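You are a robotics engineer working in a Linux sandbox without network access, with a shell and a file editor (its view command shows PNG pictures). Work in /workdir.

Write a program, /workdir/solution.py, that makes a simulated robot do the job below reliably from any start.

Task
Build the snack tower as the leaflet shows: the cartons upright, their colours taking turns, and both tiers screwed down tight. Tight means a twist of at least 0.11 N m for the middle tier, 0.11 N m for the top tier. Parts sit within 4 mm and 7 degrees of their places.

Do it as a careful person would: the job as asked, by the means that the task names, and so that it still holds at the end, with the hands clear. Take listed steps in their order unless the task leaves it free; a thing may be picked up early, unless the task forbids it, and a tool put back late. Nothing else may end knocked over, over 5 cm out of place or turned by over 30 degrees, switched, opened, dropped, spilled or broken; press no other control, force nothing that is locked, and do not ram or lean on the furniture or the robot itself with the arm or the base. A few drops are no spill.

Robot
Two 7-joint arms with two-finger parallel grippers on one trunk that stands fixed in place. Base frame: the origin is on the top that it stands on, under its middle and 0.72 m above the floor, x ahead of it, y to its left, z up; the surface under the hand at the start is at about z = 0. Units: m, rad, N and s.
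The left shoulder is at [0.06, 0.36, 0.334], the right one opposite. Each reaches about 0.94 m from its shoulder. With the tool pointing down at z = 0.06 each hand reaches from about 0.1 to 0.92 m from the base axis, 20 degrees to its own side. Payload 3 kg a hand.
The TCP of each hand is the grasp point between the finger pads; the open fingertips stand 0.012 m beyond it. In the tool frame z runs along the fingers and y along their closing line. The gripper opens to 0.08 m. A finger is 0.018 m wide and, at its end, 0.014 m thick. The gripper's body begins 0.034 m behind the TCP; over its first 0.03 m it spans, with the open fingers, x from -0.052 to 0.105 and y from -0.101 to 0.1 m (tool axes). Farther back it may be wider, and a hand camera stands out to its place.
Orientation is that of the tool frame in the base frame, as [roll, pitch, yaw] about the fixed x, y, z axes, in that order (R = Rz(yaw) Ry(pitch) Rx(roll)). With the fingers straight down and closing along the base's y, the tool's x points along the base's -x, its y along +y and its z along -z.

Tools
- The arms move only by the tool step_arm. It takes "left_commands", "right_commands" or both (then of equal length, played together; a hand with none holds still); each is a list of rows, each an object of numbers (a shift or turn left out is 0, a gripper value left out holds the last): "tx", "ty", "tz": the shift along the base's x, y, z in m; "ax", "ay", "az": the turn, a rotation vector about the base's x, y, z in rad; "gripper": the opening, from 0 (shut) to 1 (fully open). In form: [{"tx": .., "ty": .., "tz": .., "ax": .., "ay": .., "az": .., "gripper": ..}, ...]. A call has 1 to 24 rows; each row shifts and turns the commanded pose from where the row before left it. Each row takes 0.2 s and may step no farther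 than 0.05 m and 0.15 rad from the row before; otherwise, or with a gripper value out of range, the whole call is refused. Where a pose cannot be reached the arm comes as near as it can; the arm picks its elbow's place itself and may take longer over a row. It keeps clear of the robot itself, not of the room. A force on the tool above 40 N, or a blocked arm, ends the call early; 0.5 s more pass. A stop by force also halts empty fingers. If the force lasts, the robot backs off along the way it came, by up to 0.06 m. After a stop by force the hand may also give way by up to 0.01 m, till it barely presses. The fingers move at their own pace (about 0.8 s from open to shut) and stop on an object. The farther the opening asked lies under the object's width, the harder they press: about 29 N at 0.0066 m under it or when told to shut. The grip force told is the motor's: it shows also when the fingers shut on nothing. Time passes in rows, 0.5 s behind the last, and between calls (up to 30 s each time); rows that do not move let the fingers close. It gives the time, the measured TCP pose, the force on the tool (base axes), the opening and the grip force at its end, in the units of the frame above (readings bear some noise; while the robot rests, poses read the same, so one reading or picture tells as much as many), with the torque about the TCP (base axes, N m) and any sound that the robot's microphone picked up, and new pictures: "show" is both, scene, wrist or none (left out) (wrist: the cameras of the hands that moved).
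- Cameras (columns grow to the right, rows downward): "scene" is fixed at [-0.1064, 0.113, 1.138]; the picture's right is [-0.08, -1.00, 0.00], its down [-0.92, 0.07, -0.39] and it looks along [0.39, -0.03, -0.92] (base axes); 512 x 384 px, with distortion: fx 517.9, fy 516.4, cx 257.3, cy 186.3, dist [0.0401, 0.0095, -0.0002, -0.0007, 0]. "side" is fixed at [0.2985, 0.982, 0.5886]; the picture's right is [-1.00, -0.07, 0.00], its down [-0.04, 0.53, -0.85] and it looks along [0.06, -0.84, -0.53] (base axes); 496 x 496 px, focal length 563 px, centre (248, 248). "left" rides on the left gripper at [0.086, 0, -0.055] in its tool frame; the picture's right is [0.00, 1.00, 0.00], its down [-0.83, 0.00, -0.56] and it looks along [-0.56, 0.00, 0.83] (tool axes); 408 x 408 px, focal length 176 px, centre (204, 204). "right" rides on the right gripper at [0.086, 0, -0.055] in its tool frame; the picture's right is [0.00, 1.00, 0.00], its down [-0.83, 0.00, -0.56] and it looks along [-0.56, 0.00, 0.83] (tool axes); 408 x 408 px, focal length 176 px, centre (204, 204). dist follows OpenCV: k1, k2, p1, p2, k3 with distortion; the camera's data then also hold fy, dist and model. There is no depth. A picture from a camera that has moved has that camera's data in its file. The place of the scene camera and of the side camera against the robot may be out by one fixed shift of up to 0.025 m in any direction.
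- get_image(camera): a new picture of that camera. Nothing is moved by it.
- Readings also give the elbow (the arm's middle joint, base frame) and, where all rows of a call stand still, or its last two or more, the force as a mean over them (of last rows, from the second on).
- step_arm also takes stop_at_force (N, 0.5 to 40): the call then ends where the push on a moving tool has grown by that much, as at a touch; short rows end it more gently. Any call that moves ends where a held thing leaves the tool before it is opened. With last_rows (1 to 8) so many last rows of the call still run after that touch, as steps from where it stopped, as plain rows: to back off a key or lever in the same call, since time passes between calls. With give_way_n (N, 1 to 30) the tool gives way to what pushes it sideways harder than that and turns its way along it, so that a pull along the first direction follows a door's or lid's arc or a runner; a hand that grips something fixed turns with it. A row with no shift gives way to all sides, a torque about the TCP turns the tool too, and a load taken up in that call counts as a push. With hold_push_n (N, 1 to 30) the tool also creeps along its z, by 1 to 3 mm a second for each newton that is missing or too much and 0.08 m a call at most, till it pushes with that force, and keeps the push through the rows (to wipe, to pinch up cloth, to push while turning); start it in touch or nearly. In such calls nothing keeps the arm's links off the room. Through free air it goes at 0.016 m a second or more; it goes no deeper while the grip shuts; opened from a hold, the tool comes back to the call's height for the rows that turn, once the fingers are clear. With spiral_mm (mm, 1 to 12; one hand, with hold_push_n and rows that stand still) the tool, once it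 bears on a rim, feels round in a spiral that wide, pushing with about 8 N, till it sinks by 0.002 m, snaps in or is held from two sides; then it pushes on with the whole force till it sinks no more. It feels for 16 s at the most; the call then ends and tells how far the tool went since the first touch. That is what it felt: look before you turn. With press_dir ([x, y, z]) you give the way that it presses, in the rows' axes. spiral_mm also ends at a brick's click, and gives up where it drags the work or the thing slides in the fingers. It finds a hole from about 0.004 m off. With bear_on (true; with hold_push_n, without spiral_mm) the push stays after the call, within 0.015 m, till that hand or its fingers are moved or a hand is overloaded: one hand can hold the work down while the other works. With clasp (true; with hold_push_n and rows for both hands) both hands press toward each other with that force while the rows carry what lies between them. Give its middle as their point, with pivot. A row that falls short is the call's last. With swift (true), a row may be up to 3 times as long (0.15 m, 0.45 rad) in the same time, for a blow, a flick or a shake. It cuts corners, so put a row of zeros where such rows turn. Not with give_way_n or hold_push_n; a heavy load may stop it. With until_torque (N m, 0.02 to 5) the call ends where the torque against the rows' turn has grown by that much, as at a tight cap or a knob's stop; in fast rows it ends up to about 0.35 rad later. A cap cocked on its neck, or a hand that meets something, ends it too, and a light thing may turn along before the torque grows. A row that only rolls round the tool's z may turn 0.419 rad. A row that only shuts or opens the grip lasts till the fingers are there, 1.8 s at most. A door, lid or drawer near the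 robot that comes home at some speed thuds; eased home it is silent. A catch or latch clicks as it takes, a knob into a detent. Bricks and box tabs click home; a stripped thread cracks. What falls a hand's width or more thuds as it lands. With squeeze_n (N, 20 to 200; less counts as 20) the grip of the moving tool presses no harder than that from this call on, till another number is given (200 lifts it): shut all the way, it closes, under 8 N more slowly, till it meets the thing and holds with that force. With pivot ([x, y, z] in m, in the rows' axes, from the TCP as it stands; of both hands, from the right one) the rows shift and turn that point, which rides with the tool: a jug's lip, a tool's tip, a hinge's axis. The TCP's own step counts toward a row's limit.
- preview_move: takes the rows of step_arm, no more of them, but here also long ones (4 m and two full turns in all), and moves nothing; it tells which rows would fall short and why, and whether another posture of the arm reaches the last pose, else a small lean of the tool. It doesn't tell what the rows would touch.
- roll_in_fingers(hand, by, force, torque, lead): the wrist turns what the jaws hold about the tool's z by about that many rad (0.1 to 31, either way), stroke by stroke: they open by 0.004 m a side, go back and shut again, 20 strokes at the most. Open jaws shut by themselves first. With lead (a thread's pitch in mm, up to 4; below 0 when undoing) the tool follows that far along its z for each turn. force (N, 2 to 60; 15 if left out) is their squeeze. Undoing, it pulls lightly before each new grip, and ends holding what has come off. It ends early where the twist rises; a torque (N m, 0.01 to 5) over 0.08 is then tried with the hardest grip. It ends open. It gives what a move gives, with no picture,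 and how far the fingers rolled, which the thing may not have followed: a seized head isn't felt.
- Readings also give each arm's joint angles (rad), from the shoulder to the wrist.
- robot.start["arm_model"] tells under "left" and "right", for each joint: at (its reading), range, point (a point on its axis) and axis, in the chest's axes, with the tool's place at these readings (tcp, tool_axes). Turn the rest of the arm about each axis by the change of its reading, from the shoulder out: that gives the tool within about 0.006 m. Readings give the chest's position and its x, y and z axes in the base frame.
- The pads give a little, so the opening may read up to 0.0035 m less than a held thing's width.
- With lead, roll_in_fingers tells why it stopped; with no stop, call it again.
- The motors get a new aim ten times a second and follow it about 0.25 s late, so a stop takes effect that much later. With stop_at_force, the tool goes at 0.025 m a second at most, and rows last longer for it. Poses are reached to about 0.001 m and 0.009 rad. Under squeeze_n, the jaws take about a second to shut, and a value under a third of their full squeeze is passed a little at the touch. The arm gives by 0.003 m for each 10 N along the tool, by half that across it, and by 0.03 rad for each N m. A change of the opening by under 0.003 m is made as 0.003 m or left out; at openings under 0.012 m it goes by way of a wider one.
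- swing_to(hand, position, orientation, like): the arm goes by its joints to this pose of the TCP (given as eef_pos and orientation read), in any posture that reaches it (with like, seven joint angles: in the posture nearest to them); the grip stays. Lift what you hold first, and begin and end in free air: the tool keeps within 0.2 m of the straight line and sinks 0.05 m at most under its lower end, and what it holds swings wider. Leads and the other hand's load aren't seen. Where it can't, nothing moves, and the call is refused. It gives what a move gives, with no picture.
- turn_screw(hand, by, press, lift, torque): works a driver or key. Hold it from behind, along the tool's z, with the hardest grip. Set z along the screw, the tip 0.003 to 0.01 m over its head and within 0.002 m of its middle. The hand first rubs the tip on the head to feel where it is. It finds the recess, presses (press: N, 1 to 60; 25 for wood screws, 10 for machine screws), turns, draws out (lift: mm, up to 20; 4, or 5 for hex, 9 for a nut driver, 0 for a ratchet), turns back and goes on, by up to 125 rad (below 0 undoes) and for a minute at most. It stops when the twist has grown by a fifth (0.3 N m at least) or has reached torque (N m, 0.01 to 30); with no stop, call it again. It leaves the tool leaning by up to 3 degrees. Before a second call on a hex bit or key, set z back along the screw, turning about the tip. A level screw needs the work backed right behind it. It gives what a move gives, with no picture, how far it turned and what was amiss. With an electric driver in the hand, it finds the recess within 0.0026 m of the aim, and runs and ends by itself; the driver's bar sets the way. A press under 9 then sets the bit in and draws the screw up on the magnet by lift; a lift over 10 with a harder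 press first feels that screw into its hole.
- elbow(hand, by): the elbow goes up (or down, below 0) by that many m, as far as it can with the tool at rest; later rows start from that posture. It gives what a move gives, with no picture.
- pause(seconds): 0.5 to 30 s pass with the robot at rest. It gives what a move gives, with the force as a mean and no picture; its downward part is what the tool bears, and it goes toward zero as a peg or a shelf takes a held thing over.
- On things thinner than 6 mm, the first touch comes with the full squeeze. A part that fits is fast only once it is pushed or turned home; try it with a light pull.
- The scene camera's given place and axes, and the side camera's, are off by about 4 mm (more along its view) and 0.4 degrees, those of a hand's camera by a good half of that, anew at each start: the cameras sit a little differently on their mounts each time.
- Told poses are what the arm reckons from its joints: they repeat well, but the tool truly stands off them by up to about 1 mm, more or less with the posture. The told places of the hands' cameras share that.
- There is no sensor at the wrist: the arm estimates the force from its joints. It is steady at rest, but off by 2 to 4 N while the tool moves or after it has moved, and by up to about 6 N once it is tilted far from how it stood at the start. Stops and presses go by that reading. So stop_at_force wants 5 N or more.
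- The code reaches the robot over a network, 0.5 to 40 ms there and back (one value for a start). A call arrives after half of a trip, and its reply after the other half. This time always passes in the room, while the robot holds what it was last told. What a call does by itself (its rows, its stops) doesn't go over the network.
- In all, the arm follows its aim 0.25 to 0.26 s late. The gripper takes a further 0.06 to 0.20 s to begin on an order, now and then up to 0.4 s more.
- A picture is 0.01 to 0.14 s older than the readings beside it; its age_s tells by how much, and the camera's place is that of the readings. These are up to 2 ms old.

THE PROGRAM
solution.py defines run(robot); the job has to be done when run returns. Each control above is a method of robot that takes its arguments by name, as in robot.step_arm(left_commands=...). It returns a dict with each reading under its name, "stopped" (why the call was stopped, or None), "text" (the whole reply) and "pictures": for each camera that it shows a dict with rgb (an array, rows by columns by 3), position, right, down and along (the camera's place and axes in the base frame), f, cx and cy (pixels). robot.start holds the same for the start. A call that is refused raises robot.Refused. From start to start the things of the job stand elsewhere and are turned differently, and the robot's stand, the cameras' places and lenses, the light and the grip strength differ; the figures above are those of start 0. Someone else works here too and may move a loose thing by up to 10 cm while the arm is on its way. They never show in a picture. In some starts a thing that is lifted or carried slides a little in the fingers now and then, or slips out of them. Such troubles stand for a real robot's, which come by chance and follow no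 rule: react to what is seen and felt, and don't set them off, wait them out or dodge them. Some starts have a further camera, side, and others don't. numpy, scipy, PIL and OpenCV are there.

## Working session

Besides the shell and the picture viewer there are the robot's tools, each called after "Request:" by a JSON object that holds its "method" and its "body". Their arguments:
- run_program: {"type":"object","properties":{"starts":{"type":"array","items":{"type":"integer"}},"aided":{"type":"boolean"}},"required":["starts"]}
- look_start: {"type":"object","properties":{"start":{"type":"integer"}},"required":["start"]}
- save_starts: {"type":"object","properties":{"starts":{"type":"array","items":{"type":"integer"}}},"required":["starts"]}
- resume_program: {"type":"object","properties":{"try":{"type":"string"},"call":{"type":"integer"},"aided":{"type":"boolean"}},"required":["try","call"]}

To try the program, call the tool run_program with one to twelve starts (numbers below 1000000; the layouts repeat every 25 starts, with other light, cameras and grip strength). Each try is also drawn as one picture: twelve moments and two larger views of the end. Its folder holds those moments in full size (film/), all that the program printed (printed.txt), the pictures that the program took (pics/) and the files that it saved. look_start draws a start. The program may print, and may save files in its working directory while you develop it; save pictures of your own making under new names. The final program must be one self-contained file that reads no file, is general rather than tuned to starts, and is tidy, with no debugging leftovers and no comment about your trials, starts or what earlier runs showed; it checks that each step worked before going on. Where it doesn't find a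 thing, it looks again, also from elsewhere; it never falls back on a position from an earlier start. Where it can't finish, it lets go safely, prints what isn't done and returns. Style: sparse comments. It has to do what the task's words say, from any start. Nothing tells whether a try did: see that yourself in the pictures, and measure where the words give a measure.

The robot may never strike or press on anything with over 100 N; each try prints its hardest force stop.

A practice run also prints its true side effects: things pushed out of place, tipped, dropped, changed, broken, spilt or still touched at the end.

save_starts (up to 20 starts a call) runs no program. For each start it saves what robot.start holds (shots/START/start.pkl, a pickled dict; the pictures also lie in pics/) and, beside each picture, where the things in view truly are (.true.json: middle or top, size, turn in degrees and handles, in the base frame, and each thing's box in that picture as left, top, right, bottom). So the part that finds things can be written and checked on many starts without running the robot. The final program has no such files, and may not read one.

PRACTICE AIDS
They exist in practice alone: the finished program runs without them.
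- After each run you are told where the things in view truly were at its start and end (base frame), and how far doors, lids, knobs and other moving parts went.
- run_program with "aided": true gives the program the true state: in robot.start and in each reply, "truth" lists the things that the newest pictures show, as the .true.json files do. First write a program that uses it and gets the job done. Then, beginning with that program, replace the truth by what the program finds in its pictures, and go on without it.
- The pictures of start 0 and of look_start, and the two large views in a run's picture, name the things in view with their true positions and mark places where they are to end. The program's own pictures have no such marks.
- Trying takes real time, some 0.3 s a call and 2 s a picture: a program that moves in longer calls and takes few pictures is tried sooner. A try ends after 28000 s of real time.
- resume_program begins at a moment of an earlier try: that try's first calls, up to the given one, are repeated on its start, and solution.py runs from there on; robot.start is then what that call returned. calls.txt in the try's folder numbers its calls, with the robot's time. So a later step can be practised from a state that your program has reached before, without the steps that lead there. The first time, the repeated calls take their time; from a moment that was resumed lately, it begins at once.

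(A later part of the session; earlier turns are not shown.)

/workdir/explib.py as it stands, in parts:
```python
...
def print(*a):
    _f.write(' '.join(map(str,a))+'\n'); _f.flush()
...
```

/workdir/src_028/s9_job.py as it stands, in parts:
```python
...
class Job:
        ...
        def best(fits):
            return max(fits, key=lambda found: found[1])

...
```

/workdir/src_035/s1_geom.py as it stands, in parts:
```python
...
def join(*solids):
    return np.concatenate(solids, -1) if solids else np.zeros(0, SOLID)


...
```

```bash
cd /workdir && ls && wc -l src/*.py && cat build.py && awk 'length>120 {print FILENAME":"FNR": "$0}' src/*.py
```

```text
Q.pkl
a1.py
a2.py
a3.py
ba.py
ba33.pkl
ba33b.pkl
build.py
dbt.py
dev.py
e1.py
e_loll.py
ed.py
edge53.pkl
explib.py
hd.py
hd2.py
hd3.py
hd4.py
holds.pkl
holds0.pkl
holds1.pkl
hooks.py
lay.py
lg.sh
lol.py
ma.sh
ma.txt
ma0.txt
mkexp.py
mock.py
mon.txt
mv.py
mvs.py
o0.txt
o1
o1.old
o1.txt
o2
o2.old
o2.txt
pics
probeR.pkl
runs
shots
sm.sh
solution.py
src
src_022
src_028
src_030
src_031
src_035
src_ctx5
start0
t.py
t1.py
t2.py
t3.py
t4.py
t5.py
th.py
tk.py
tka.sh
tl.py
tp.py
tpa.sh
tprev.py
util.py
v
why.py
worlds
   238 src/s1_geom.py
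   141 src/s2_models.py
   176 src/s3_vision.py
   397 src/s4_find.py
   116 src/s5_arm.py
   372 src/s6_plan.py
   514 src/s7_scene.py
   105 src/s8_robot.py
   537 src/s9_job.py
  2596 total
import glob,sys
s=''.join(open(f).read() for f in sorted(glob.glob('/workdir/src/s[0-9]*.py')))
if len(sys.argv)>1: s+=open('/workdir/hooks.py').read()+f'_LIMIT = {sys.argv[1]}\n'
if len(sys.argv)>2: s+=f"_und = Scene.undone\nScene.undone = lambda s, k: 0 if {dict(quick='k in CARTONS or k == chr(104)+chr(111)*2+chr(112)',nolol='k[:3] == chr(108)+chr(111)+chr(108)')[sys.argv[2]]} else _und(s, k)\n"
open('/workdir/solution.py','w').write(s); compile(s,'solution.py','exec'); print(len(s.splitlines()),'lines')
src/s2_models.py:94:     shape.solids = join(box(around(24) @ at(HOOP_RADIUS - 0.0003, 0, HOOP_HEIGHT / 2), (0.002, 0.021, HOOP_HEIGHT), 'purple'),
src/s2_models.py:130: WRAPPER = np.array([(9.3, 5.3, 0.9, 0.5), (10.7, 0, 1, 0), (9.8, -5, 1, -0.3), (8.2, -8, 0.9, -0.5), (6.6, -10, 0.8, -0.6),
src/s2_models.py:131:                     (4.2, -13, 0.8, -0.6), (3, -15.5, 1, 0), (3.7, -17.3, 1, 0.3), (4.4, -19, 1, 0.3), (2, -20.5, 0, -1)]) / 1000
src/s3_vision.py:123:             rows.append((np.hstack([J, np.outer(e['rim'], column)]), shift, trust, clear, np.where(e['plain'], 0.25, 1)))
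src/s4_find.py:164:     for T in outline_matches(kind, views, standing(others), 0 if kind == 'base' else BOARD, [0], range(24 if kind == 'hoop' else 1)):
src/s4_find.py:186:         tone, valid = np.log(view.rgb + 10) @ np.float32(TONES['wall']), np.float32(unblocked(view) & ~cover(view, others))
src/s4_find.py:252:     for shifts, keep in ((first, 500), (moves * 0.005, 300), (moves * 0.004, 200), (moves * 0.003, 100), (moves * 0.002, 100)):
src/s4_find.py:285:     """A lollipop with its head near a point: that rests on something, or else the stick stands in a hole or on the ground."""
src/s4_find.py:316:             inside = in_volume(volume, corner, apply(thing.T, sphere_points(60) * (0.9 * core['half'] + 0.5 * core['grow'])))
src/s4_find.py:335:         poses = at(*centres.T) @ rz(np.arctan2(n[:, 1], n[:, 0])) @ ry(np.arccos(np.minimum(n[:, 2], 1))) @ at(z=-HOOP_HEIGHT / 2)
src/s4_find.py:345:     inner, outer = (mean_tone([view], 'brown', hole + shifts[:, None] + radius * around(12)[:, :3, 0]) for radius in (0.002, 0.0053))
src/s4_find.py:373:         unlikely = 0.15 * np.log1p((lean(inv(T) @ poses) / (4 * DEG)) ** 2) + 0.3 * np.log1p((norm(pos(poses - T)) / 0.003) ** 2)
src/s4_find.py:384:     return Thing('lollipop', best, np.mean([lollipop_evidence(best[None], *pair)[0] for pair in zip(views, backgrounds)]))
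src/s4_find.py:396:         total += (np.clip(upper - lower, -1, 1) * shown).mean() * max(abs(unit(toward)[1]) - 0.12, 0) * 0.25 / norm(toward)
src/s5_arm.py:21: POLE = join(drum(0.05, 0, 1.0), block((0, 0.09), (-0.025, 0.025), (0, 0.2)), block((-0.1, 0.07), (-0.15, 0.15), (0.75, 1)))
src/s5_arm.py:112:         step = np.linalg.solve(J * weight @ J.T + np.diag(4 + 600 * (back != 0)), J * weight @ error + 4 * (start - q) + 600 * back)
src/s6_plan.py:5: # The tool's pose in a thing's frame, the width it holds, how much more it needs to get there, and how poor a hold it is.
src/s6_plan.py:71:         found.append(rows[clearance(join(*[hand_at(rows['T'], w) for w in widths]), SHAPES['lollipop'].solids[:2]) > 0.001])
src/s6_plan.py:85:     return grasp_rows('lollipop', inv(T) @ tips @ rz(yaw) @ DOWN @ at(z=-0.012), 0, 100 * across + np.abs(tilt), -2 * PUSH_PLAY[0])
src/s6_plan.py:109: GRASPS.update(middle=post_grasps('middle', 0.03, [0.051]), top=post_grasps('top', 0.04, [0.023, 0.028]), hoop=hoop_grasps())
src/s6_plan.py:171:             straight = np.array([nudged(T, way) for way in np.linspace(0, offset(tool_at(self.hand, above), T), 12)[1:]])
src/s6_plan.py:172:             if clearance(moved(carried, straight), self.bare, 0.003).min() > 0.002 and self.swings(q, above, carried, 0.002):
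src/s6_plan.py:196:         ways = [[start] + [q for q in way if q is not None] + [end] for way in itertools.product(*[[None] + v for v in vias])]
src/s6_plan.py:237:                 self.empty_hover, self.laden_hover = space.hover(ends[0], fingers), space.hover(ends[1], join(fingers, self.load))
src/s6_plan.py:256:             away = norm(wrist - pos(tool @ inv(FLANGE))) + norm(apply(poses, pos(grasps['T'] @ MOUNT)) - pos(tool @ MOUNT))
src/s6_plan.py:329:     far, rise, roll, high = mesh([0.13, 0.16, 0.2], np.array([0, 15, 30]) * DEG, np.arange(8) * np.pi / 4, [0.1, 0.35, 0.6])
src/s6_plan.py:340:                 options += [(costs[k] + arm_behind + awkwardness(q), q, side[:3, 0]) for q in postures(hand, tools[k])[:1]]
src/s6_plan.py:342:         found += itertools.islice((option for option in options if space.room(option[1][None], fingers, 0.03)[0] > 0.02), 2)
src/s6_plan.py:343:     choices = [(sum(post[0] - 9 for post in posts) + sum(0.3 * np.abs(a[1] - b[1]).max() + 0.7 / (1.001 - abs(a[2] @ b[2]))
src/s6_plan.py:361:     for eye in centre + np.vstack([0.24 * UP, 0.21 * UP + 0.13 * around(8)[:, :3, 0], 0.19 * UP + 0.21 * around(8)[:, :3, 0]]):
src/s6_plan.py:367:         options += [(gain * liking, hand, T) for gain, T in zip(gains, tools) for hand, liking in zip(carried, (1, 0.6))]
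src/s7_scene.py:66:         return [thing for thing in self.of(*self.step().kinds) if not (thing.seated and thing.tight)] if self.step() else []
src/s7_scene.py:167:             if lost or thing in (*without, *self.shut_in()) or thing.shape.radius > 0.15 or norm(pos(thing.T - view.T)) > 0.38:
src/s7_scene.py:172:                 in_shade = thing.seated and not thing.doubted and outline_share(thing.shape, thing.T, view, others) > 0.18
src/s7_scene.py:186:         gap = min([*gaps] + [off[2] for off in pos(thing.T - self.free_seats(thing.kind)) if norm(off) < 0.008], key=abs)
src/s7_scene.py:207:             fits = [fit_pose(thing.shape, T, views, others, windows, T, spread_of((0.02, 0.02, 0.0005), spin)) for T in poses]
src/s7_scene.py:226:                 if fit_pose(thing.shape, common, [view], others, (1.5,), weight=spread_of(0.0003, 0.005))[1] > quality - 0.07:
src/s7_scene.py:282:             return self.station(thing, lollipop_grasps(T, self.ground, self.solids(thing, *without)), T[None], PICK_PLAY, without=without)
src/s7_scene.py:316:         spots = np.stack(mesh(np.arange(0.22, 0.6, 0.02), self.left_edge() - np.arange(0.12, TABLE_WIDTH - 0.15, 0.02), [0]), 1)
src/s7_scene.py:341:         hemmed_in = clearance(moved(join(SHUT_HAND[6:], ball((0, 0, -0.24), 0.1)), leaning), self.obstacles(thing)) < 0.003
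src/s7_scene.py:343:         costs = np.repeat(costs, 12 * len(stances)) + (lean(poses) > 1) * (3 + 4 * hemmed_in + 15 * np.maximum(reach - 0.1, 0))
src/s7_scene.py:367:             askew['T'], askew['spare'], askew['cost'] = inv(carton.T) @ about @ tools, 0.039 * abs(angle), grasps['cost'] + abs(angle)
src/s7_scene.py:370:             found.append(askew[(np.abs(tools[:, 2, 1]) < 0.2) & (room > -0.003) & (clearance(fingers, carton.shape.solids) > 0.002)])
src/s7_scene.py:381:         tools, grasps = (source.poses[:, None] @ source.grasps['T']).reshape(-1, 4, 4), np.tile(source.grasps, len(source.poses))
src/s7_scene.py:382:         tried = free & (np.arange(len(free)) % 8 == 0) & np.all([norm(places - pos(T)) > 0.39 for T in SHOULDER.values()], 0)
src/s7_scene.py:399:             room = np.array([clearance(moved(thing.shape.solids[:1], raised(T, 0.002)), self.obstacles(thing)) for T in poses])
src/s7_scene.py:401:             way, poses, stops = fan[runs.argmax()], poses[runs.argmax()], [k for k in (2, 4, 7, 11, 15, 19) if k < runs.max()]
src/s7_scene.py:407:                 move = best_move(thing, source, self.station(thing, pushers, poses[k:k + 1], PUSH_PLAY), best.cost - 15 * lengths[k])
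src/s7_scene.py:408:                 if move and source.spaces[HANDS.index(move.end.hand)].line(move.start.q, move.end.tool, SHUT_HAND) is not None:
src/s7_scene.py:442:         ends = [self.station(carton, pressers, at(*length * way[:3, 0]) @ carton.T[None], PUSH_PLAY) for length in (0, 0.045)]
src/s7_scene.py:450:         return ways[clearance(moved(ball((0.05, 0, 0.05), 0), ways), join(self.obstacles(lollipop), *FOOT.values()), 0.1).argmax()]
src/s7_scene.py:455:         poses = alike('lollipop', self.way_out(lollipop) @ at(-0.008 - 0.01 * over, 0, 0.002) @ ry(over) @ rx(beside) @ at(z=STICK))
src/s7_scene.py:460:             costs = np.where(blocked_poses[:, None] | unsure(source.grasps), np.inf, lean(poses)[:, None] + 2 * other.seated)
src/s7_scene.py:468:         covered = clearance(moved(thing.shape.solids, raised(thing.T, np.array([0.01, 0.03]))), solids_of(others)).min() < -0.003
src/s7_scene.py:491:         """A move that frees a thing: of a neighbour if those are what is in the way, else of the thing where it lies."""
src/s7_scene.py:498:         near, move = [other for other in sorted(gaps, key=gaps.get) if gaps[other] < 0.1 and other.times_set_aside < 3], None
src/s8_robot.py:94:         stopped = self.call('swing_to', hand=hand, position=pos(T).tolist(), orientation=angles.tolist(), like=q.tolist())
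src/s9_job.py:37:         """Swings to a posture close by or, if the arm stands so that this would touch something, goes straight to its pose."""
src/s9_job.py:43:             self.arms.arrive(hand, tool_at(hand, q), self.arms.step({hand: tool_at(hand, q)}, 0.005, 0.05, stop_at_force=14))
src/s9_job.py:121:             self.calibrate(hand, camera_skew([picture for picture, _ in shots[hand]], self.arms.width(hand)), views[hand])
src/s9_job.py:125:             self.calibrate(hand, inv(MOUNT) @ camera_twist(small, views[hand]) @ MOUNT @ self.arms.skew[hand], views[hand])
src/s9_job.py:167:         table = np.stack(mesh(np.arange(0.12, 0.66, 0.06), scene.left_edge() - np.arange(0.03, TABLE_WIDTH, 0.06), [0.02]), 1)
src/s9_job.py:178:         scene.things = [thing for thing in scene.things if not thing.doubted or thing.seated or thing.kind not in STEP_OF]
src/s9_job.py:193:             return outline_share(shape, found[0], view, others) - 10 * norm(pos(slide)) - lean(slide) / 4 - (found[1] < 0.3)
src/s9_job.py:308:         thing.T = raised(placed(thing.T, pos(T @ self.hold)), visit.T[2, 3] - (T @ self.hold)[2, 3] - (step.release if carrier else 0))
src/s9_job.py:461:                    for T in at(*spot + 0.2 * UP) @ around(8) @ DOWN @ at(*-pos(self.hold)[:2]) for q in postures(hand, T)[:1]]
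```

```bash
cd /workdir && cp -r src src_prewrap && cat > wrap.py <<'EOF'
import ast,glob,io,tokenize,re
LIM=120
def depth_stack(text, lineno):
    """tokens of the given line with the stack of open brackets before each"""
    out=[];stack=[]
    for t in tokenize.generate_tokens(io.StringIO(text).readline):
        if t.start[0]==lineno: out.append((t,list(stack)))
        if t.type==tokenize.OP and t.string in '([{': stack.append(t.start)
        if t.type==tokenize.OP and t.string in ')]}': stack.pop()
        if t.start[0]>lineno: break
    return out
left=[]
for f in sorted(glob.glob('src/s*.py')):
    text=open(f).read(); before=ast.dump(ast.parse(text))
    lines=text.split('\n'); i=0
    while i<len(lines):
        L=lines[i]
        if len(L)>LIM:
            toks=depth_stack('\n'.join(lines),i+1); best=None
            for k,(t,st) in enumerate(toks):
                if not st or k==0 or t.type in (tokenize.NEWLINE,tokenize.NL): continue
                p=toks[k-1][0]
                if t.string=='for' : c=0
                elif t.string=='if' and any(x[0].string=='for' and x[1]==st for x in toks[:k]): c=0.3
                elif p.string==',' and not any(x[0].string=='for' and x[1]==st for x in toks[:k]): c=0.6
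                elif t.string in('+','and','or','&','|') and p.end[1]<t.start[1]: c=1
                else: continue
                ind=st[-1][1]+1
                a,b=L[:t.start[1]].rstrip(),' '*ind+L[t.start[1]:]
                if len(a)>LIM or len(b)>LIM: continue
                c+=2*len(st)+ind/60+abs(len(a)-len(b))/100
                if best is None or c<best[0]: best=(c,a,b)
            if best:
                lines[i:i+1]=best[1:]; print(f,i+1); print(best[1]); print(best[2])
            else: left.append((f,i+1,L))
        i+=1
    text='\n'.join(lines); assert ast.dump(ast.parse(text))==before; open(f,'w').write(text)
print('LEFT')
for x in left: print(*x)
EOF
python wrap.py; cat ed.py
```

```text
src/s2_models.py 94
    shape.solids = join(box(around(24) @ at(HOOP_RADIUS - 0.0003, 0, HOOP_HEIGHT / 2),
                            (0.002, 0.021, HOOP_HEIGHT), 'purple'),
src/s2_models.py 131
WRAPPER = np.array([(9.3, 5.3, 0.9, 0.5), (10.7, 0, 1, 0), (9.8, -5, 1, -0.3),
                    (8.2, -8, 0.9, -0.5), (6.6, -10, 0.8, -0.6),
src/s2_models.py 133
                    (4.2, -13, 0.8, -0.6), (3, -15.5, 1, 0), (3.7, -17.3, 1, 0.3),
                    (4.4, -19, 1, 0.3), (2, -20.5, 0, -1)]) / 1000
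src/s3_vision.py 123
            rows.append((np.hstack([J, np.outer(e['rim'], column)]), shift,
                         trust, clear, np.where(e['plain'], 0.25, 1)))
src/s4_find.py 164
    for T in outline_matches(kind, views, standing(others), 0 if kind == 'base' else BOARD,
                             [0], range(24 if kind == 'hoop' else 1)):
src/s4_find.py 187
        tone, valid = np.log(view.rgb
                             + 10) @ np.float32(TONES['wall']), np.float32(unblocked(view) & ~cover(view, others))
src/s4_find.py 254
    for shifts, keep in ((first, 500), (moves * 0.005, 300), (moves * 0.004, 200),
                         (moves * 0.003, 100), (moves * 0.002, 100)):
src/s4_find.py 319
            inside = in_volume(volume, corner,
                               apply(thing.T, sphere_points(60) * (0.9 * core['half'] + 0.5 * core['grow'])))
src/s4_find.py 349
    inner, outer = (mean_tone([view], 'brown', hole + shifts[:, None] + radius * around(12)[:, :3, 0])
                    for radius in (0.002, 0.0053))
src/s4_find.py 389
    return Thing('lollipop', best,
                 np.mean([lollipop_evidence(best[None], *pair)[0] for pair in zip(views, backgrounds)]))
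src/s4_find.py 402
        total += (np.clip(upper - lower, -1, 1) * shown).mean() * max(abs(unit(toward)[1]) - 0.12,
                                                                      0) * 0.25 / norm(toward)
src/s5_arm.py 21
POLE = join(drum(0.05, 0, 1.0), block((0, 0.09), (-0.025, 0.025), (0, 0.2)),
            block((-0.1, 0.07), (-0.15, 0.15), (0.75, 1)))
src/s5_arm.py 113
        step = np.linalg.solve(J * weight @ J.T + np.diag(4 + 600 * (back != 0)),
                               J * weight @ error + 4 * (start - q) + 600 * back)
src/s6_plan.py 71
        found.append(rows[clearance(join(*[hand_at(rows['T'], w) for w in widths]),
                                    SHAPES['lollipop'].solids[:2]) > 0.001])
src/s6_plan.py 86
    return grasp_rows('lollipop', inv(T) @ tips @ rz(yaw) @ DOWN @ at(z=-0.012),
                      0, 100 * across + np.abs(tilt), -2 * PUSH_PLAY[0])
src/s6_plan.py 111
GRASPS.update(middle=post_grasps('middle', 0.03, [0.051]),
              top=post_grasps('top', 0.04, [0.023, 0.028]), hoop=hoop_grasps())
src/s6_plan.py 174
            straight = np.array([nudged(T, way)
                                 for way in np.linspace(0, offset(tool_at(self.hand, above), T), 12)[1:]])
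src/s6_plan.py 176
            if clearance(moved(carried, straight), self.bare,
                         0.003).min() > 0.002 and self.swings(q, above, carried, 0.002):
src/s6_plan.py 201
        ways = [[start] + [q for q in way if q is not None] + [end]
                for way in itertools.product(*[[None] + v for v in vias])]
src/s6_plan.py 262
            away = norm(wrist - pos(tool @ inv(FLANGE))) + norm(apply(poses,
                                                                      pos(grasps['T'] @ MOUNT)) - pos(tool @ MOUNT))
src/s6_plan.py 336
    far, rise, roll, high = mesh([0.13, 0.16, 0.2], np.array([0, 15, 30]) * DEG,
                                 np.arange(8) * np.pi / 4, [0.1, 0.35, 0.6])
src/s6_plan.py 348
                options += [(costs[k] + arm_behind + awkwardness(q), q, side[:3, 0])
                            for q in postures(hand, tools[k])[:1]]
src/s6_plan.py 351
        found += itertools.islice((option for option in options
                                   if space.room(option[1][None], fingers, 0.03)[0] > 0.02), 2)
src/s6_plan.py 353
    choices = [(sum(post[0] - 9 for post in posts)
                + sum(0.3 * np.abs(a[1] - b[1]).max() + 0.7 / (1.001 - abs(a[2] @ b[2]))
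src/s6_plan.py 372
    for eye in centre + np.vstack([0.24 * UP, 0.21 * UP + 0.13 * around(8)[:, :3, 0],
                                   0.19 * UP + 0.21 * around(8)[:, :3, 0]]):
src/s6_plan.py 379
        options += [(gain * liking, hand, T) for gain, T in zip(gains, tools)
                    for hand, liking in zip(carried, (1, 0.6))]
src/s7_scene.py 66
        return [thing for thing in self.of(*self.step().kinds)
                if not (thing.seated and thing.tight)] if self.step() else []
src/s7_scene.py 168
            if lost or thing in (*without,
                                 *self.shut_in()) or thing.shape.radius > 0.15 or norm(pos(thing.T - view.T)) > 0.38:
src/s7_scene.py 174
                in_shade = thing.seated and not thing.doubted and outline_share(thing.shape, thing.T,
                                                                                view, others) > 0.18
src/s7_scene.py 189
        gap = min([*gaps] + [off[2] for off in pos(thing.T - self.free_seats(thing.kind)) if norm(off) < 0.008],
                  key=abs)
src/s7_scene.py 211
            fits = [fit_pose(thing.shape, T, views, others, windows, T, spread_of((0.02, 0.02, 0.0005), spin))
                    for T in poses]
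src/s7_scene.py 231
                if fit_pose(thing.shape, common, [view], others, (1.5,),
                            weight=spread_of(0.0003, 0.005))[1] > quality - 0.07:
src/s7_scene.py 288
            return self.station(thing, lollipop_grasps(T, self.ground, self.solids(thing, *without)),
                                T[None], PICK_PLAY, without=without)
src/s7_scene.py 323
        spots = np.stack(mesh(np.arange(0.22, 0.6, 0.02),
                              self.left_edge() - np.arange(0.12, TABLE_WIDTH - 0.15, 0.02), [0]), 1)
src/s7_scene.py 349
        hemmed_in = clearance(moved(join(SHUT_HAND[6:], ball((0, 0, -0.24), 0.1)), leaning),
                              self.obstacles(thing)) < 0.003
src/s7_scene.py 352
        costs = np.repeat(costs,
                          12 * len(stances)) + (lean(poses) > 1) * (3 + 4 * hemmed_in + 15 * np.maximum(reach - 0.1, 0))
src/s7_scene.py 380
            found.append(askew[(np.abs(tools[:, 2, 1]) < 0.2) & (room > -0.003)
                               & (clearance(fingers, carton.shape.solids) > 0.002)])
src/s7_scene.py 392
        tools, grasps = (source.poses[:, None] @ source.grasps['T']).reshape(-1, 4, 4), np.tile(source.grasps,
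                                                                                                len(source.poses))
src/s7_scene.py 394
        tried = free & (np.arange(len(free)) % 8 == 0) & np.all([norm(places - pos(T)) > 0.39
                                                                 for T in SHOULDER.values()], 0)
src/s7_scene.py 412
            room = np.array([clearance(moved(thing.shape.solids[:1], raised(T, 0.002)), self.obstacles(thing))
                             for T in poses])
src/s7_scene.py 415
            way, poses, stops = fan[runs.argmax()], poses[runs.argmax()], [k for k in (2, 4, 7, 11, 15, 19)
                                                                           if k < runs.max()]
src/s7_scene.py 422
                move = best_move(thing, source, self.station(thing, pushers, poses[k:k + 1], PUSH_PLAY),
                                 best.cost - 15 * lengths[k])
src/s7_scene.py 424
                if move and source.spaces[HANDS.index(move.end.hand)].line(move.start.q, move.end.tool,
                                                                           SHUT_HAND) is not None:
src/s7_scene.py 459
        ends = [self.station(carton, pressers, at(*length * way[:3, 0]) @ carton.T[None], PUSH_PLAY)
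                for length in (0, 0.045)]
src/s7_scene.py 468
        return ways[clearance(moved(ball((0.05, 0, 0.05), 0), ways),
                              join(self.obstacles(lollipop), *FOOT.values()), 0.1).argmax()]
src/s7_scene.py 474
        poses = alike('lollipop',
                      self.way_out(lollipop) @ at(-0.008 - 0.01 * over, 0, 0.002) @ ry(over) @ rx(beside) @ at(z=STICK))
src/s7_scene.py 480
            costs = np.where(blocked_poses[:, None] | unsure(source.grasps),
                             np.inf, lean(poses)[:, None] + 2 * other.seated)
src/s7_scene.py 489
        covered = clearance(moved(thing.shape.solids, raised(thing.T, np.array([0.01, 0.03]))),
                            solids_of(others)).min() < -0.003
src/s7_scene.py 520
        near, move = [other for other in sorted(gaps, key=gaps.get)
                      if gaps[other] < 0.1 and other.times_set_aside < 3], None
src/s8_robot.py 94
        stopped = self.call('swing_to', hand=hand, position=pos(T).tolist(),
                            orientation=angles.tolist(), like=q.tolist())
src/s9_job.py 43
            self.arms.arrive(hand, tool_at(hand, q),
                             self.arms.step({hand: tool_at(hand, q)}, 0.005, 0.05, stop_at_force=14))
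src/s9_job.py 122
            self.calibrate(hand, camera_skew([picture for picture, _ in shots[hand]], self.arms.width(hand)),
                           views[hand])
src/s9_job.py 127
            self.calibrate(hand, inv(MOUNT) @ camera_twist(small, views[hand]) @ MOUNT @ self.arms.skew[hand],
                           views[hand])
src/s9_job.py 170
        table = np.stack(mesh(np.arange(0.12, 0.66, 0.06),
                              scene.left_edge() - np.arange(0.03, TABLE_WIDTH, 0.06), [0.02]), 1)
src/s9_job.py 182
        scene.things = [thing for thing in scene.things
                        if not thing.doubted or thing.seated or thing.kind not in STEP_OF]
src/s9_job.py 198
            return outline_share(shape, found[0], view,
                                 others) - 10 * norm(pos(slide)) - lean(slide) / 4 - (found[1] < 0.3)
src/s9_job.py 314
        thing.T = raised(placed(thing.T, pos(T @ self.hold)),
                         visit.T[2, 3] - (T @ self.hold)[2, 3] - (step.release if carrier else 0))
src/s9_job.py 468
                   for T in at(*spot + 0.2 * UP) @ around(8) @ DOWN @ at(*-pos(self.hold)[:2])
                   for q in postures(hand, T)[:1]]
LEFT
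src/s4_find.py 288     """A lollipop with its head near a point: that rests on something, or else the stick stands in a hole or on the ground."""
src/s4_find.py 339         poses = at(*centres.T) @ rz(np.arctan2(n[:, 1], n[:, 0])) @ ry(np.arccos(np.minimum(n[:, 2], 1))) @ at(z=-HOOP_HEIGHT / 2)
src/s4_find.py 378         unlikely = 0.15 * np.log1p((lean(inv(T) @ poses) / (4 * DEG)) ** 2) + 0.3 * np.log1p((norm(pos(poses - T)) / 0.003) ** 2)
src/s6_plan.py 5 # The tool's pose in a thing's frame, the width it holds, how much more it needs to get there, and how poor a hold it is.
src/s6_plan.py 243                 self.empty_hover, self.laden_hover = space.hover(ends[0], fingers), space.hover(ends[1], join(fingers, self.load))
src/s7_scene.py 377             askew['T'], askew['spare'], askew['cost'] = inv(carton.T) @ about @ tools, 0.039 * abs(angle), grasps['cost'] + abs(angle)
src/s7_scene.py 513         """A move that frees a thing: of a neighbour if those are what is in the way, else of the thing where it lies."""
src/s9_job.py 37         """Swings to a posture close by or, if the arm stands so that this would touch something, goes straight to its pose."""
import glob
def rep(a,b,n=1):
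    hits=[f for f in sorted(glob.glob('/workdir/src/s*.py')) if a in open(f).read()]
    assert len(hits)==1,(a,hits)
    s=open(hits[0]).read(); assert n==0 or s.count(a)==n,(a,s.count(a))
    open(hits[0],'w').write(s.replace(a,b))
def between(a,z,b):
    hits=[f for f in sorted(glob.glob('/workdir/src/s*.py')) if a in open(f).read()]
    assert len(hits)==1,(a,hits)
    s=open(hits[0]).read(); assert s.count(a)==1; i=s.index(a); j=s.index(z,i+1) if z else len(s)
    open(hits[0],'w').write(s[:i]+b+s[j:])
```

```bash
cd /workdir && p(){ sed -n "$2p" src/$1*; echo ---; }; p s2 129,136; p s4 184,192; p s4 334,341; p s4 375,381; p s4 393,405; p s6 5,7; p s6 170,179; p s6 238,246; p s6 258,266; p s6 353,358; p s7 64,68; p s7 164,180; p s7 349,355; p s7 372,396; p s7 410,428; p s7 512,530; p s9 193,201
```

```text
                           drum(0.0018, 0.0012 - STICK, -0.022, 'white'), step=0.002)
# The wrapper's outline: radius and height of points on it, and the way out from each.
WRAPPER = np.array([(9.3, 5.3, 0.9, 0.5), (10.7, 0, 1, 0), (9.8, -5, 1, -0.3),
                    (8.2, -8, 0.9, -0.5), (6.6, -10, 0.8, -0.6),
                    (4.2, -13, 0.8, -0.6), (3, -15.5, 1, 0), (3.7, -17.3, 1, 0.3),
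                    (4.4, -19, 1, 0.3), (2, -20.5, 0, -1)]) / 1000
SHAPES['holder'] = Shape(box(at(z=0.01), (0.0237, 0.14, 0.02), 'plain'),
                         drum(0.0026, 0.0186, 0.0187, 'brown', at(y=np.array([-0.057, 0, 0.057]))))
---
    """How far ahead the dark table top ends."""
    xs, steps, count = np.arange(0.6, 0.85, CELL), 0, 50
    for view in views:
        tone, valid = np.log(view.rgb
                             + 10) @ np.float32(TONES['wall']), np.float32(unblocked(view) & ~cover(view, others))
        tone, valid = cv2.split(on_plane(view, np.dstack([tone, valid]), 0, xs))
        both = np.minimum(valid[4:], valid[:-4]) > 0.99
        steps, count = steps + (np.clip(tone[4:] - tone[:-4], -0.4, 0.4) * both).sum(1), count + both.sum(1)
    return xs[(steps / count).argmax()]
---
        spots = np.vstack([np.argwhere(volume > 0.2), np.zeros((1, 3))]) * CELL + corner
        a, b, c = spots[np.random.default_rng(0).integers(len(spots), size=(3, 6000))]
        u, v, n = a - c, b - c, cross(a - c, b - c)
        centres = c + cross(dot(u, u)[:, None] * v - dot(v, v)[:, None] * u, n) / (2 * dot(n, n)[:, None] + 1e-12)
        n = unit(n * np.sign(n[:, 2:]))
        poses = at(*centres.T) @ rz(np.arctan2(n[:, 1], n[:, 0])) @ ry(np.arccos(np.minimum(n[:, 2], 1))) @ at(z=-HOOP_HEIGHT / 2)
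        ring = (around(30)[:, None, :3, 0] * HOOP_RADIUS + np.outer([0.2, 0.8], UP) * HOOP_HEIGHT).reshape(-1, 3)
        scores = in_volume(volume, corner, apply(poses, ring)).mean(1)
---
def fit_held_lollipop(T, views, backgrounds):
    """Its pose near a guess, from views of it and views of the same place without it."""
    def scores(poses):
        unlikely = 0.15 * np.log1p((lean(inv(T) @ poses) / (4 * DEG)) ** 2) + 0.3 * np.log1p((norm(pos(poses - T)) / 0.003) ** 2)
        return sum(sum(lollipop_evidence(poses, *pair)) for pair in zip(views, backgrounds)) - unlikely

    steps, random = np.arange(-50, 51, 1.5) * DEG, np.random.default_rng(0)
---
def print_evidence(carton, views, others):
    """Positive where the pale disc of the print lies toward the carton's -z, as on an upright one."""
    size, total = CARTONS[carton.kind], 0.0
    for view in views:
        toward = (pos(view.T) - pos(carton.T)) @ axes(carton.T)
        spots = np.stack(mesh([-0.2, 0, 0.2], [np.sign(toward[1]) / 2], [0.11, 0.16, 0.21, 0.26]), 1) * size
        spots = apply(carton.T, np.vstack([spots, spots * (1, 1, -1)]))
        shown = (view.shows(view.project(spots)[0]) & ~hidden(view, spots, others)).reshape(2, -1).all(0)
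        upper, lower = mean_tone([view], carton.kind, spots).reshape(2, -1)
        total += (np.clip(upper - lower, -1, 1) * shown).mean() * max(abs(unit(toward)[1]) - 0.12,
                                                                      0) * 0.25 / norm(toward)
    return total
---
# The tool's pose in a thing's frame, the width it holds, how much more it needs to get there, and how poor a hold it is.
GRASP = np.dtype([('T', float, (4, 4)), ('width', float), ('spare', float), ('cost', float)])
FROM_PAD = DOWN @ at(z=-0.003)
---
        T = tool_at(self.hand, q)
        away = at(*0.05 * unit(min((pos(T - shoulder) * (1, 1, 0) for shoulder in SHOULDER.values()), key=norm)))
        goals = raised(T, HOVER), raised(T, HOVER / 3) @ at(z=-HOVER), away @ raised(T, HOVER)
        for above in sorted((eased(self.hand, q, goal) for goal in goals), key=lambda above: above[1] - q[1] > 0.25):
            straight = np.array([nudged(T, way)
                                 for way in np.linspace(0, offset(tool_at(self.hand, above), T), 12)[1:]])
            if clearance(moved(carried, straight), self.bare,
                         0.003).min() > 0.002 and self.swings(q, above, carried, 0.002):
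                if self.room(above[None], carried)[0] > 0.008:
                    return above
---
            self.q, options = options[0], options[np.abs(options - options[0]).max(1) > 0.4]
            ends = space.line(self.q, T @ self.back, fingers), space.line(self.q, raised(T, self.lift), fingers)
            if self.kind == 'hoop':
                ends += space.line(self.q, dipped(raised(T, 0.01), T, self.T, -CANT), hand_at(np.eye(4), 0)[6:]),
            if all(end is not None for end in ends):
                self.empty_hover, self.laden_hover = space.hover(ends[0], fingers), space.hover(ends[1], join(fingers, self.load))
                if self.empty_hover is not None and self.laden_hover is not None:
                    return True
        return False
---
        wrist = apply(poses, pos(grasps['T'])) - FLANGE[2, 3] * along
        reach = np.array([norm(wrist - pos(SHOULDER[hand])) for hand in HANDS])
        self.cost = 0.6 * tilt ** 2 + 6 * (reach - 0.48) ** 2 + 8 * np.maximum(0.32 - reach, 0) + costs
        for hand, tool in mishaps:
            away = norm(wrist - pos(tool @ inv(FLANGE))) + norm(apply(poses,
                                                                      pos(grasps['T'] @ MOUNT)) - pos(tool @ MOUNT))
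            self.cost[HANDS.index(hand)] += np.exp(-(away / 0.1) ** 2)
        self.cost[(tilt > 95 * DEG) | (reach < 0.16) | (reach > 0.79)] = np.inf
        self.play, self.visits = np.zeros(tilt.shape), {}
---
    choices = [(sum(post[0] - 9 for post in posts)
                + sum(0.3 * np.abs(a[1] - b[1]).max() + 0.7 / (1.001 - abs(a[2] @ b[2]))
                                                         for a, b in itertools.combinations(posts, 2)), posts)
               for count in (0, 2, 3) for posts in itertools.combinations(found, count)]
    return [post[1] for post in min(choices, key=lambda choice: choice[0])[1]]

---

    def due(self):
        return [thing for thing in self.of(*self.step().kinds)
                if not (thing.seated and thing.tight)] if self.step() else []

---
    def check(self, view, *without):
        """Doubts the things that a new view should show but doesn't."""
        for thing in self.things:
            lost = thing.doubted and not thing.views
            if lost or thing in (*without,
                                 *self.shut_in()) or thing.shape.radius > 0.15 or norm(pos(thing.T - view.T)) > 0.38:
                continue
            others = solids_of([other for other in self.things if other is not thing])
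            if edge_count(view, thing, others) > 0.2 * len(thing.shape.edges):
                quality = quality_at(thing.shape, thing.T, view, others)
                in_shade = thing.seated and not thing.doubted and outline_share(thing.shape, thing.T,
                                                                                view, others) > 0.18
                thing.false_alarms += thing.doubted and quality >= 0.55
                thing.doubted = quality < (0.55 if thing.doubted else 0.3 / 2 ** thing.false_alarms) and not in_shade
                thing.views = thing.views[-5:] + [view] * (quality > 0.45)

    def shows_tower(self, view):
---
        hemmed_in = clearance(moved(join(SHUT_HAND[6:], ball((0, 0, -0.24), 0.1)), leaning),
                              self.obstacles(thing)) < 0.003
        reach = np.min([np.abs(norm(pos(leaning @ inv(FLANGE) - T)) - 0.5) for T in SHOULDER.values()], 0)
        costs = np.repeat(costs,
                          12 * len(stances)) + (lean(poses) > 1) * (3 + 4 * hemmed_in + 15 * np.maximum(reach - 0.1, 0))
        return self.station(thing, grasps, poses, PUT_PLAY, costs[:, None])

---
        found, grasps = [], GRASPS[carton.kind]
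        for T, angle in itertools.product(alike(carton.kind, carton.T), np.array([12, -12, 24, -24, 34, -34]) * DEG):
            tools = T @ grasps['T']
            about = at(*pos(tools).T) @ rz(angle) @ at(*-pos(tools).T)
            askew = grasps.copy()
            askew['T'], askew['spare'], askew['cost'] = inv(carton.T) @ about @ tools, 0.039 * abs(angle), grasps['cost'] + abs(angle)
            fingers = hand_at(askew['T'], askew['width'] + askew['spare'] + 2 * PUSH_PLAY[0])
            room = clearance(moved(carton.shape.solids, raised(inv(about) @ T, 0.002)), self.obstacles(carton))
            found.append(askew[(np.abs(tools[:, 2, 1]) < 0.2) & (room > -0.003)
                               & (clearance(fingers, carton.shape.solids) > 0.002)])
        station = self.station(carton, np.concatenate(found), carton.T[None], PUSH_PLAY)
        move = best_move(carton, station, station, 9) if len(station.grasps) else None
        return move and move._replace(purpose='turn')

    def way_to_room(self, thing):
        """Places round a thing, and from each how far it would have to slide to where a hand fits over it."""
        reach, solids = np.arange(-50, 51) * 0.005, join(self.obstacles(thing), *FOOT.values())
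        shifts = at(*mesh(reach, reach))
        free = clearance(moved(thing.solids[:1], raised(shifts, 0.002)), solids, 0.001) > -0.003
        places, source = pos(shifts @ thing.T), self.source(thing)
        tools, grasps = (source.poses[:, None] @ source.grasps['T']).reshape(-1, 4, 4), np.tile(source.grasps,
                                                                                                len(source.poses))
        tried = free & (np.arange(len(free)) % 8 == 0) & np.all([norm(places - pos(T)) > 0.39
                                                                 for T in SHOULDER.values()], 0)
        left = np.full(len(free), 0.4)
---
        for fan in fans[5:20] if thing.kind == 'lollipop' else fans:
            poses = fan[:, None] @ at(lengths) @ inv(fan)[:, None] @ thing.T
            room = np.array([clearance(moved(thing.shape.solids[:1], raised(T, 0.002)), self.obstacles(thing))
                             for T in poses])
            runs = np.cumprod(room > -np.minimum(0.05 * lengths, 0.003) - 0.001, 1).sum(1)
            way, poses, stops = fan[runs.argmax()], poses[runs.argmax()], [k for k in (2, 4, 7, 11, 15, 19)
                                                                           if k < runs.max()]
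            pushers = pusher_poses(thing, way, self.ground(pos(thing.T))) if stops else []
            source = len(pushers) and self.station(thing, pushers, thing.T[None], PUSH_PLAY)
            if not source or not best_move(thing, source, source):
                continue
            for k in stops:
                move = best_move(thing, source, self.station(thing, pushers, poses[k:k + 1], PUSH_PLAY),
                                 best.cost - 15 * lengths[k])
                if move and source.spaces[HANDS.index(move.end.hand)].line(move.start.q, move.end.tool,
                                                                           SHUT_HAND) is not None:
                    cost = move.cost + 15 * lengths[k] + 60 * max(self.outlying(poses[k]) - self.outlying(thing.T), 0)
                    cost += sum(1.5 * np.exp(-(norm(pos(poses[k] - T)) / 0.04) ** 2) for T in self.dead_ends)
                    further = left[norm(places - pos(poses[k])).argmin()]
---
    def make_room(self, thing):
        """A move that frees a thing: of a neighbour if those are what is in the way, else of the thing where it lies."""
        def clear_away(others):
            return next(filter(None, (self.aside(other, self.source(other)) for other in others)), None)

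        hemmed_in = self.burden(thing) >= 9 or not np.isfinite(self.grasp_cost(thing))
        around_it = thing.solids if hemmed_in else solids_of(self.tower())
        gaps = {other: clearance(around_it[None], other.solids, 0.1)[0] for other in self.loose() if other is not thing}
        near, move = [other for other in sorted(gaps, key=gaps.get)
                      if gaps[other] < 0.1 and other.times_set_aside < 3], None
        if np.isfinite(self.grasp_cost(thing, without=near)):
            move = clear_away(sorted(near, key=lambda other: np.isinf(self.grasp_cost(thing, without=[other]))))
        if hemmed_in and thing.kind == 'lollipop' and thing.T[2, 3] < 0.04:
            move = move or self.roll(thing)
            move = move or np.isfinite(self.grasp_cost(thing, most=10)) and clear_away([thing]) or self.rake(thing)
        if hemmed_in:
            move = move or clear_away(other for other in near if gaps[other] < 0.02)
            move = move or thing.kind in CARTONS and self.turn(thing)
        if hemmed_in and not move:
---

        def merit(found):
            if thing.kind not in CARTONS:
                return found[1]
            slide = inv(view.tool) @ found[0] @ inv(self.settled_hold)
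            return outline_share(shape, found[0], view,
                                 others) - 10 * norm(pos(slide)) - lean(slide) / 4 - (found[1] < 0.3)

        thing, others, before = self.held, self.scene.solids(self.held), view.tool @ self.settled_hold
---
```

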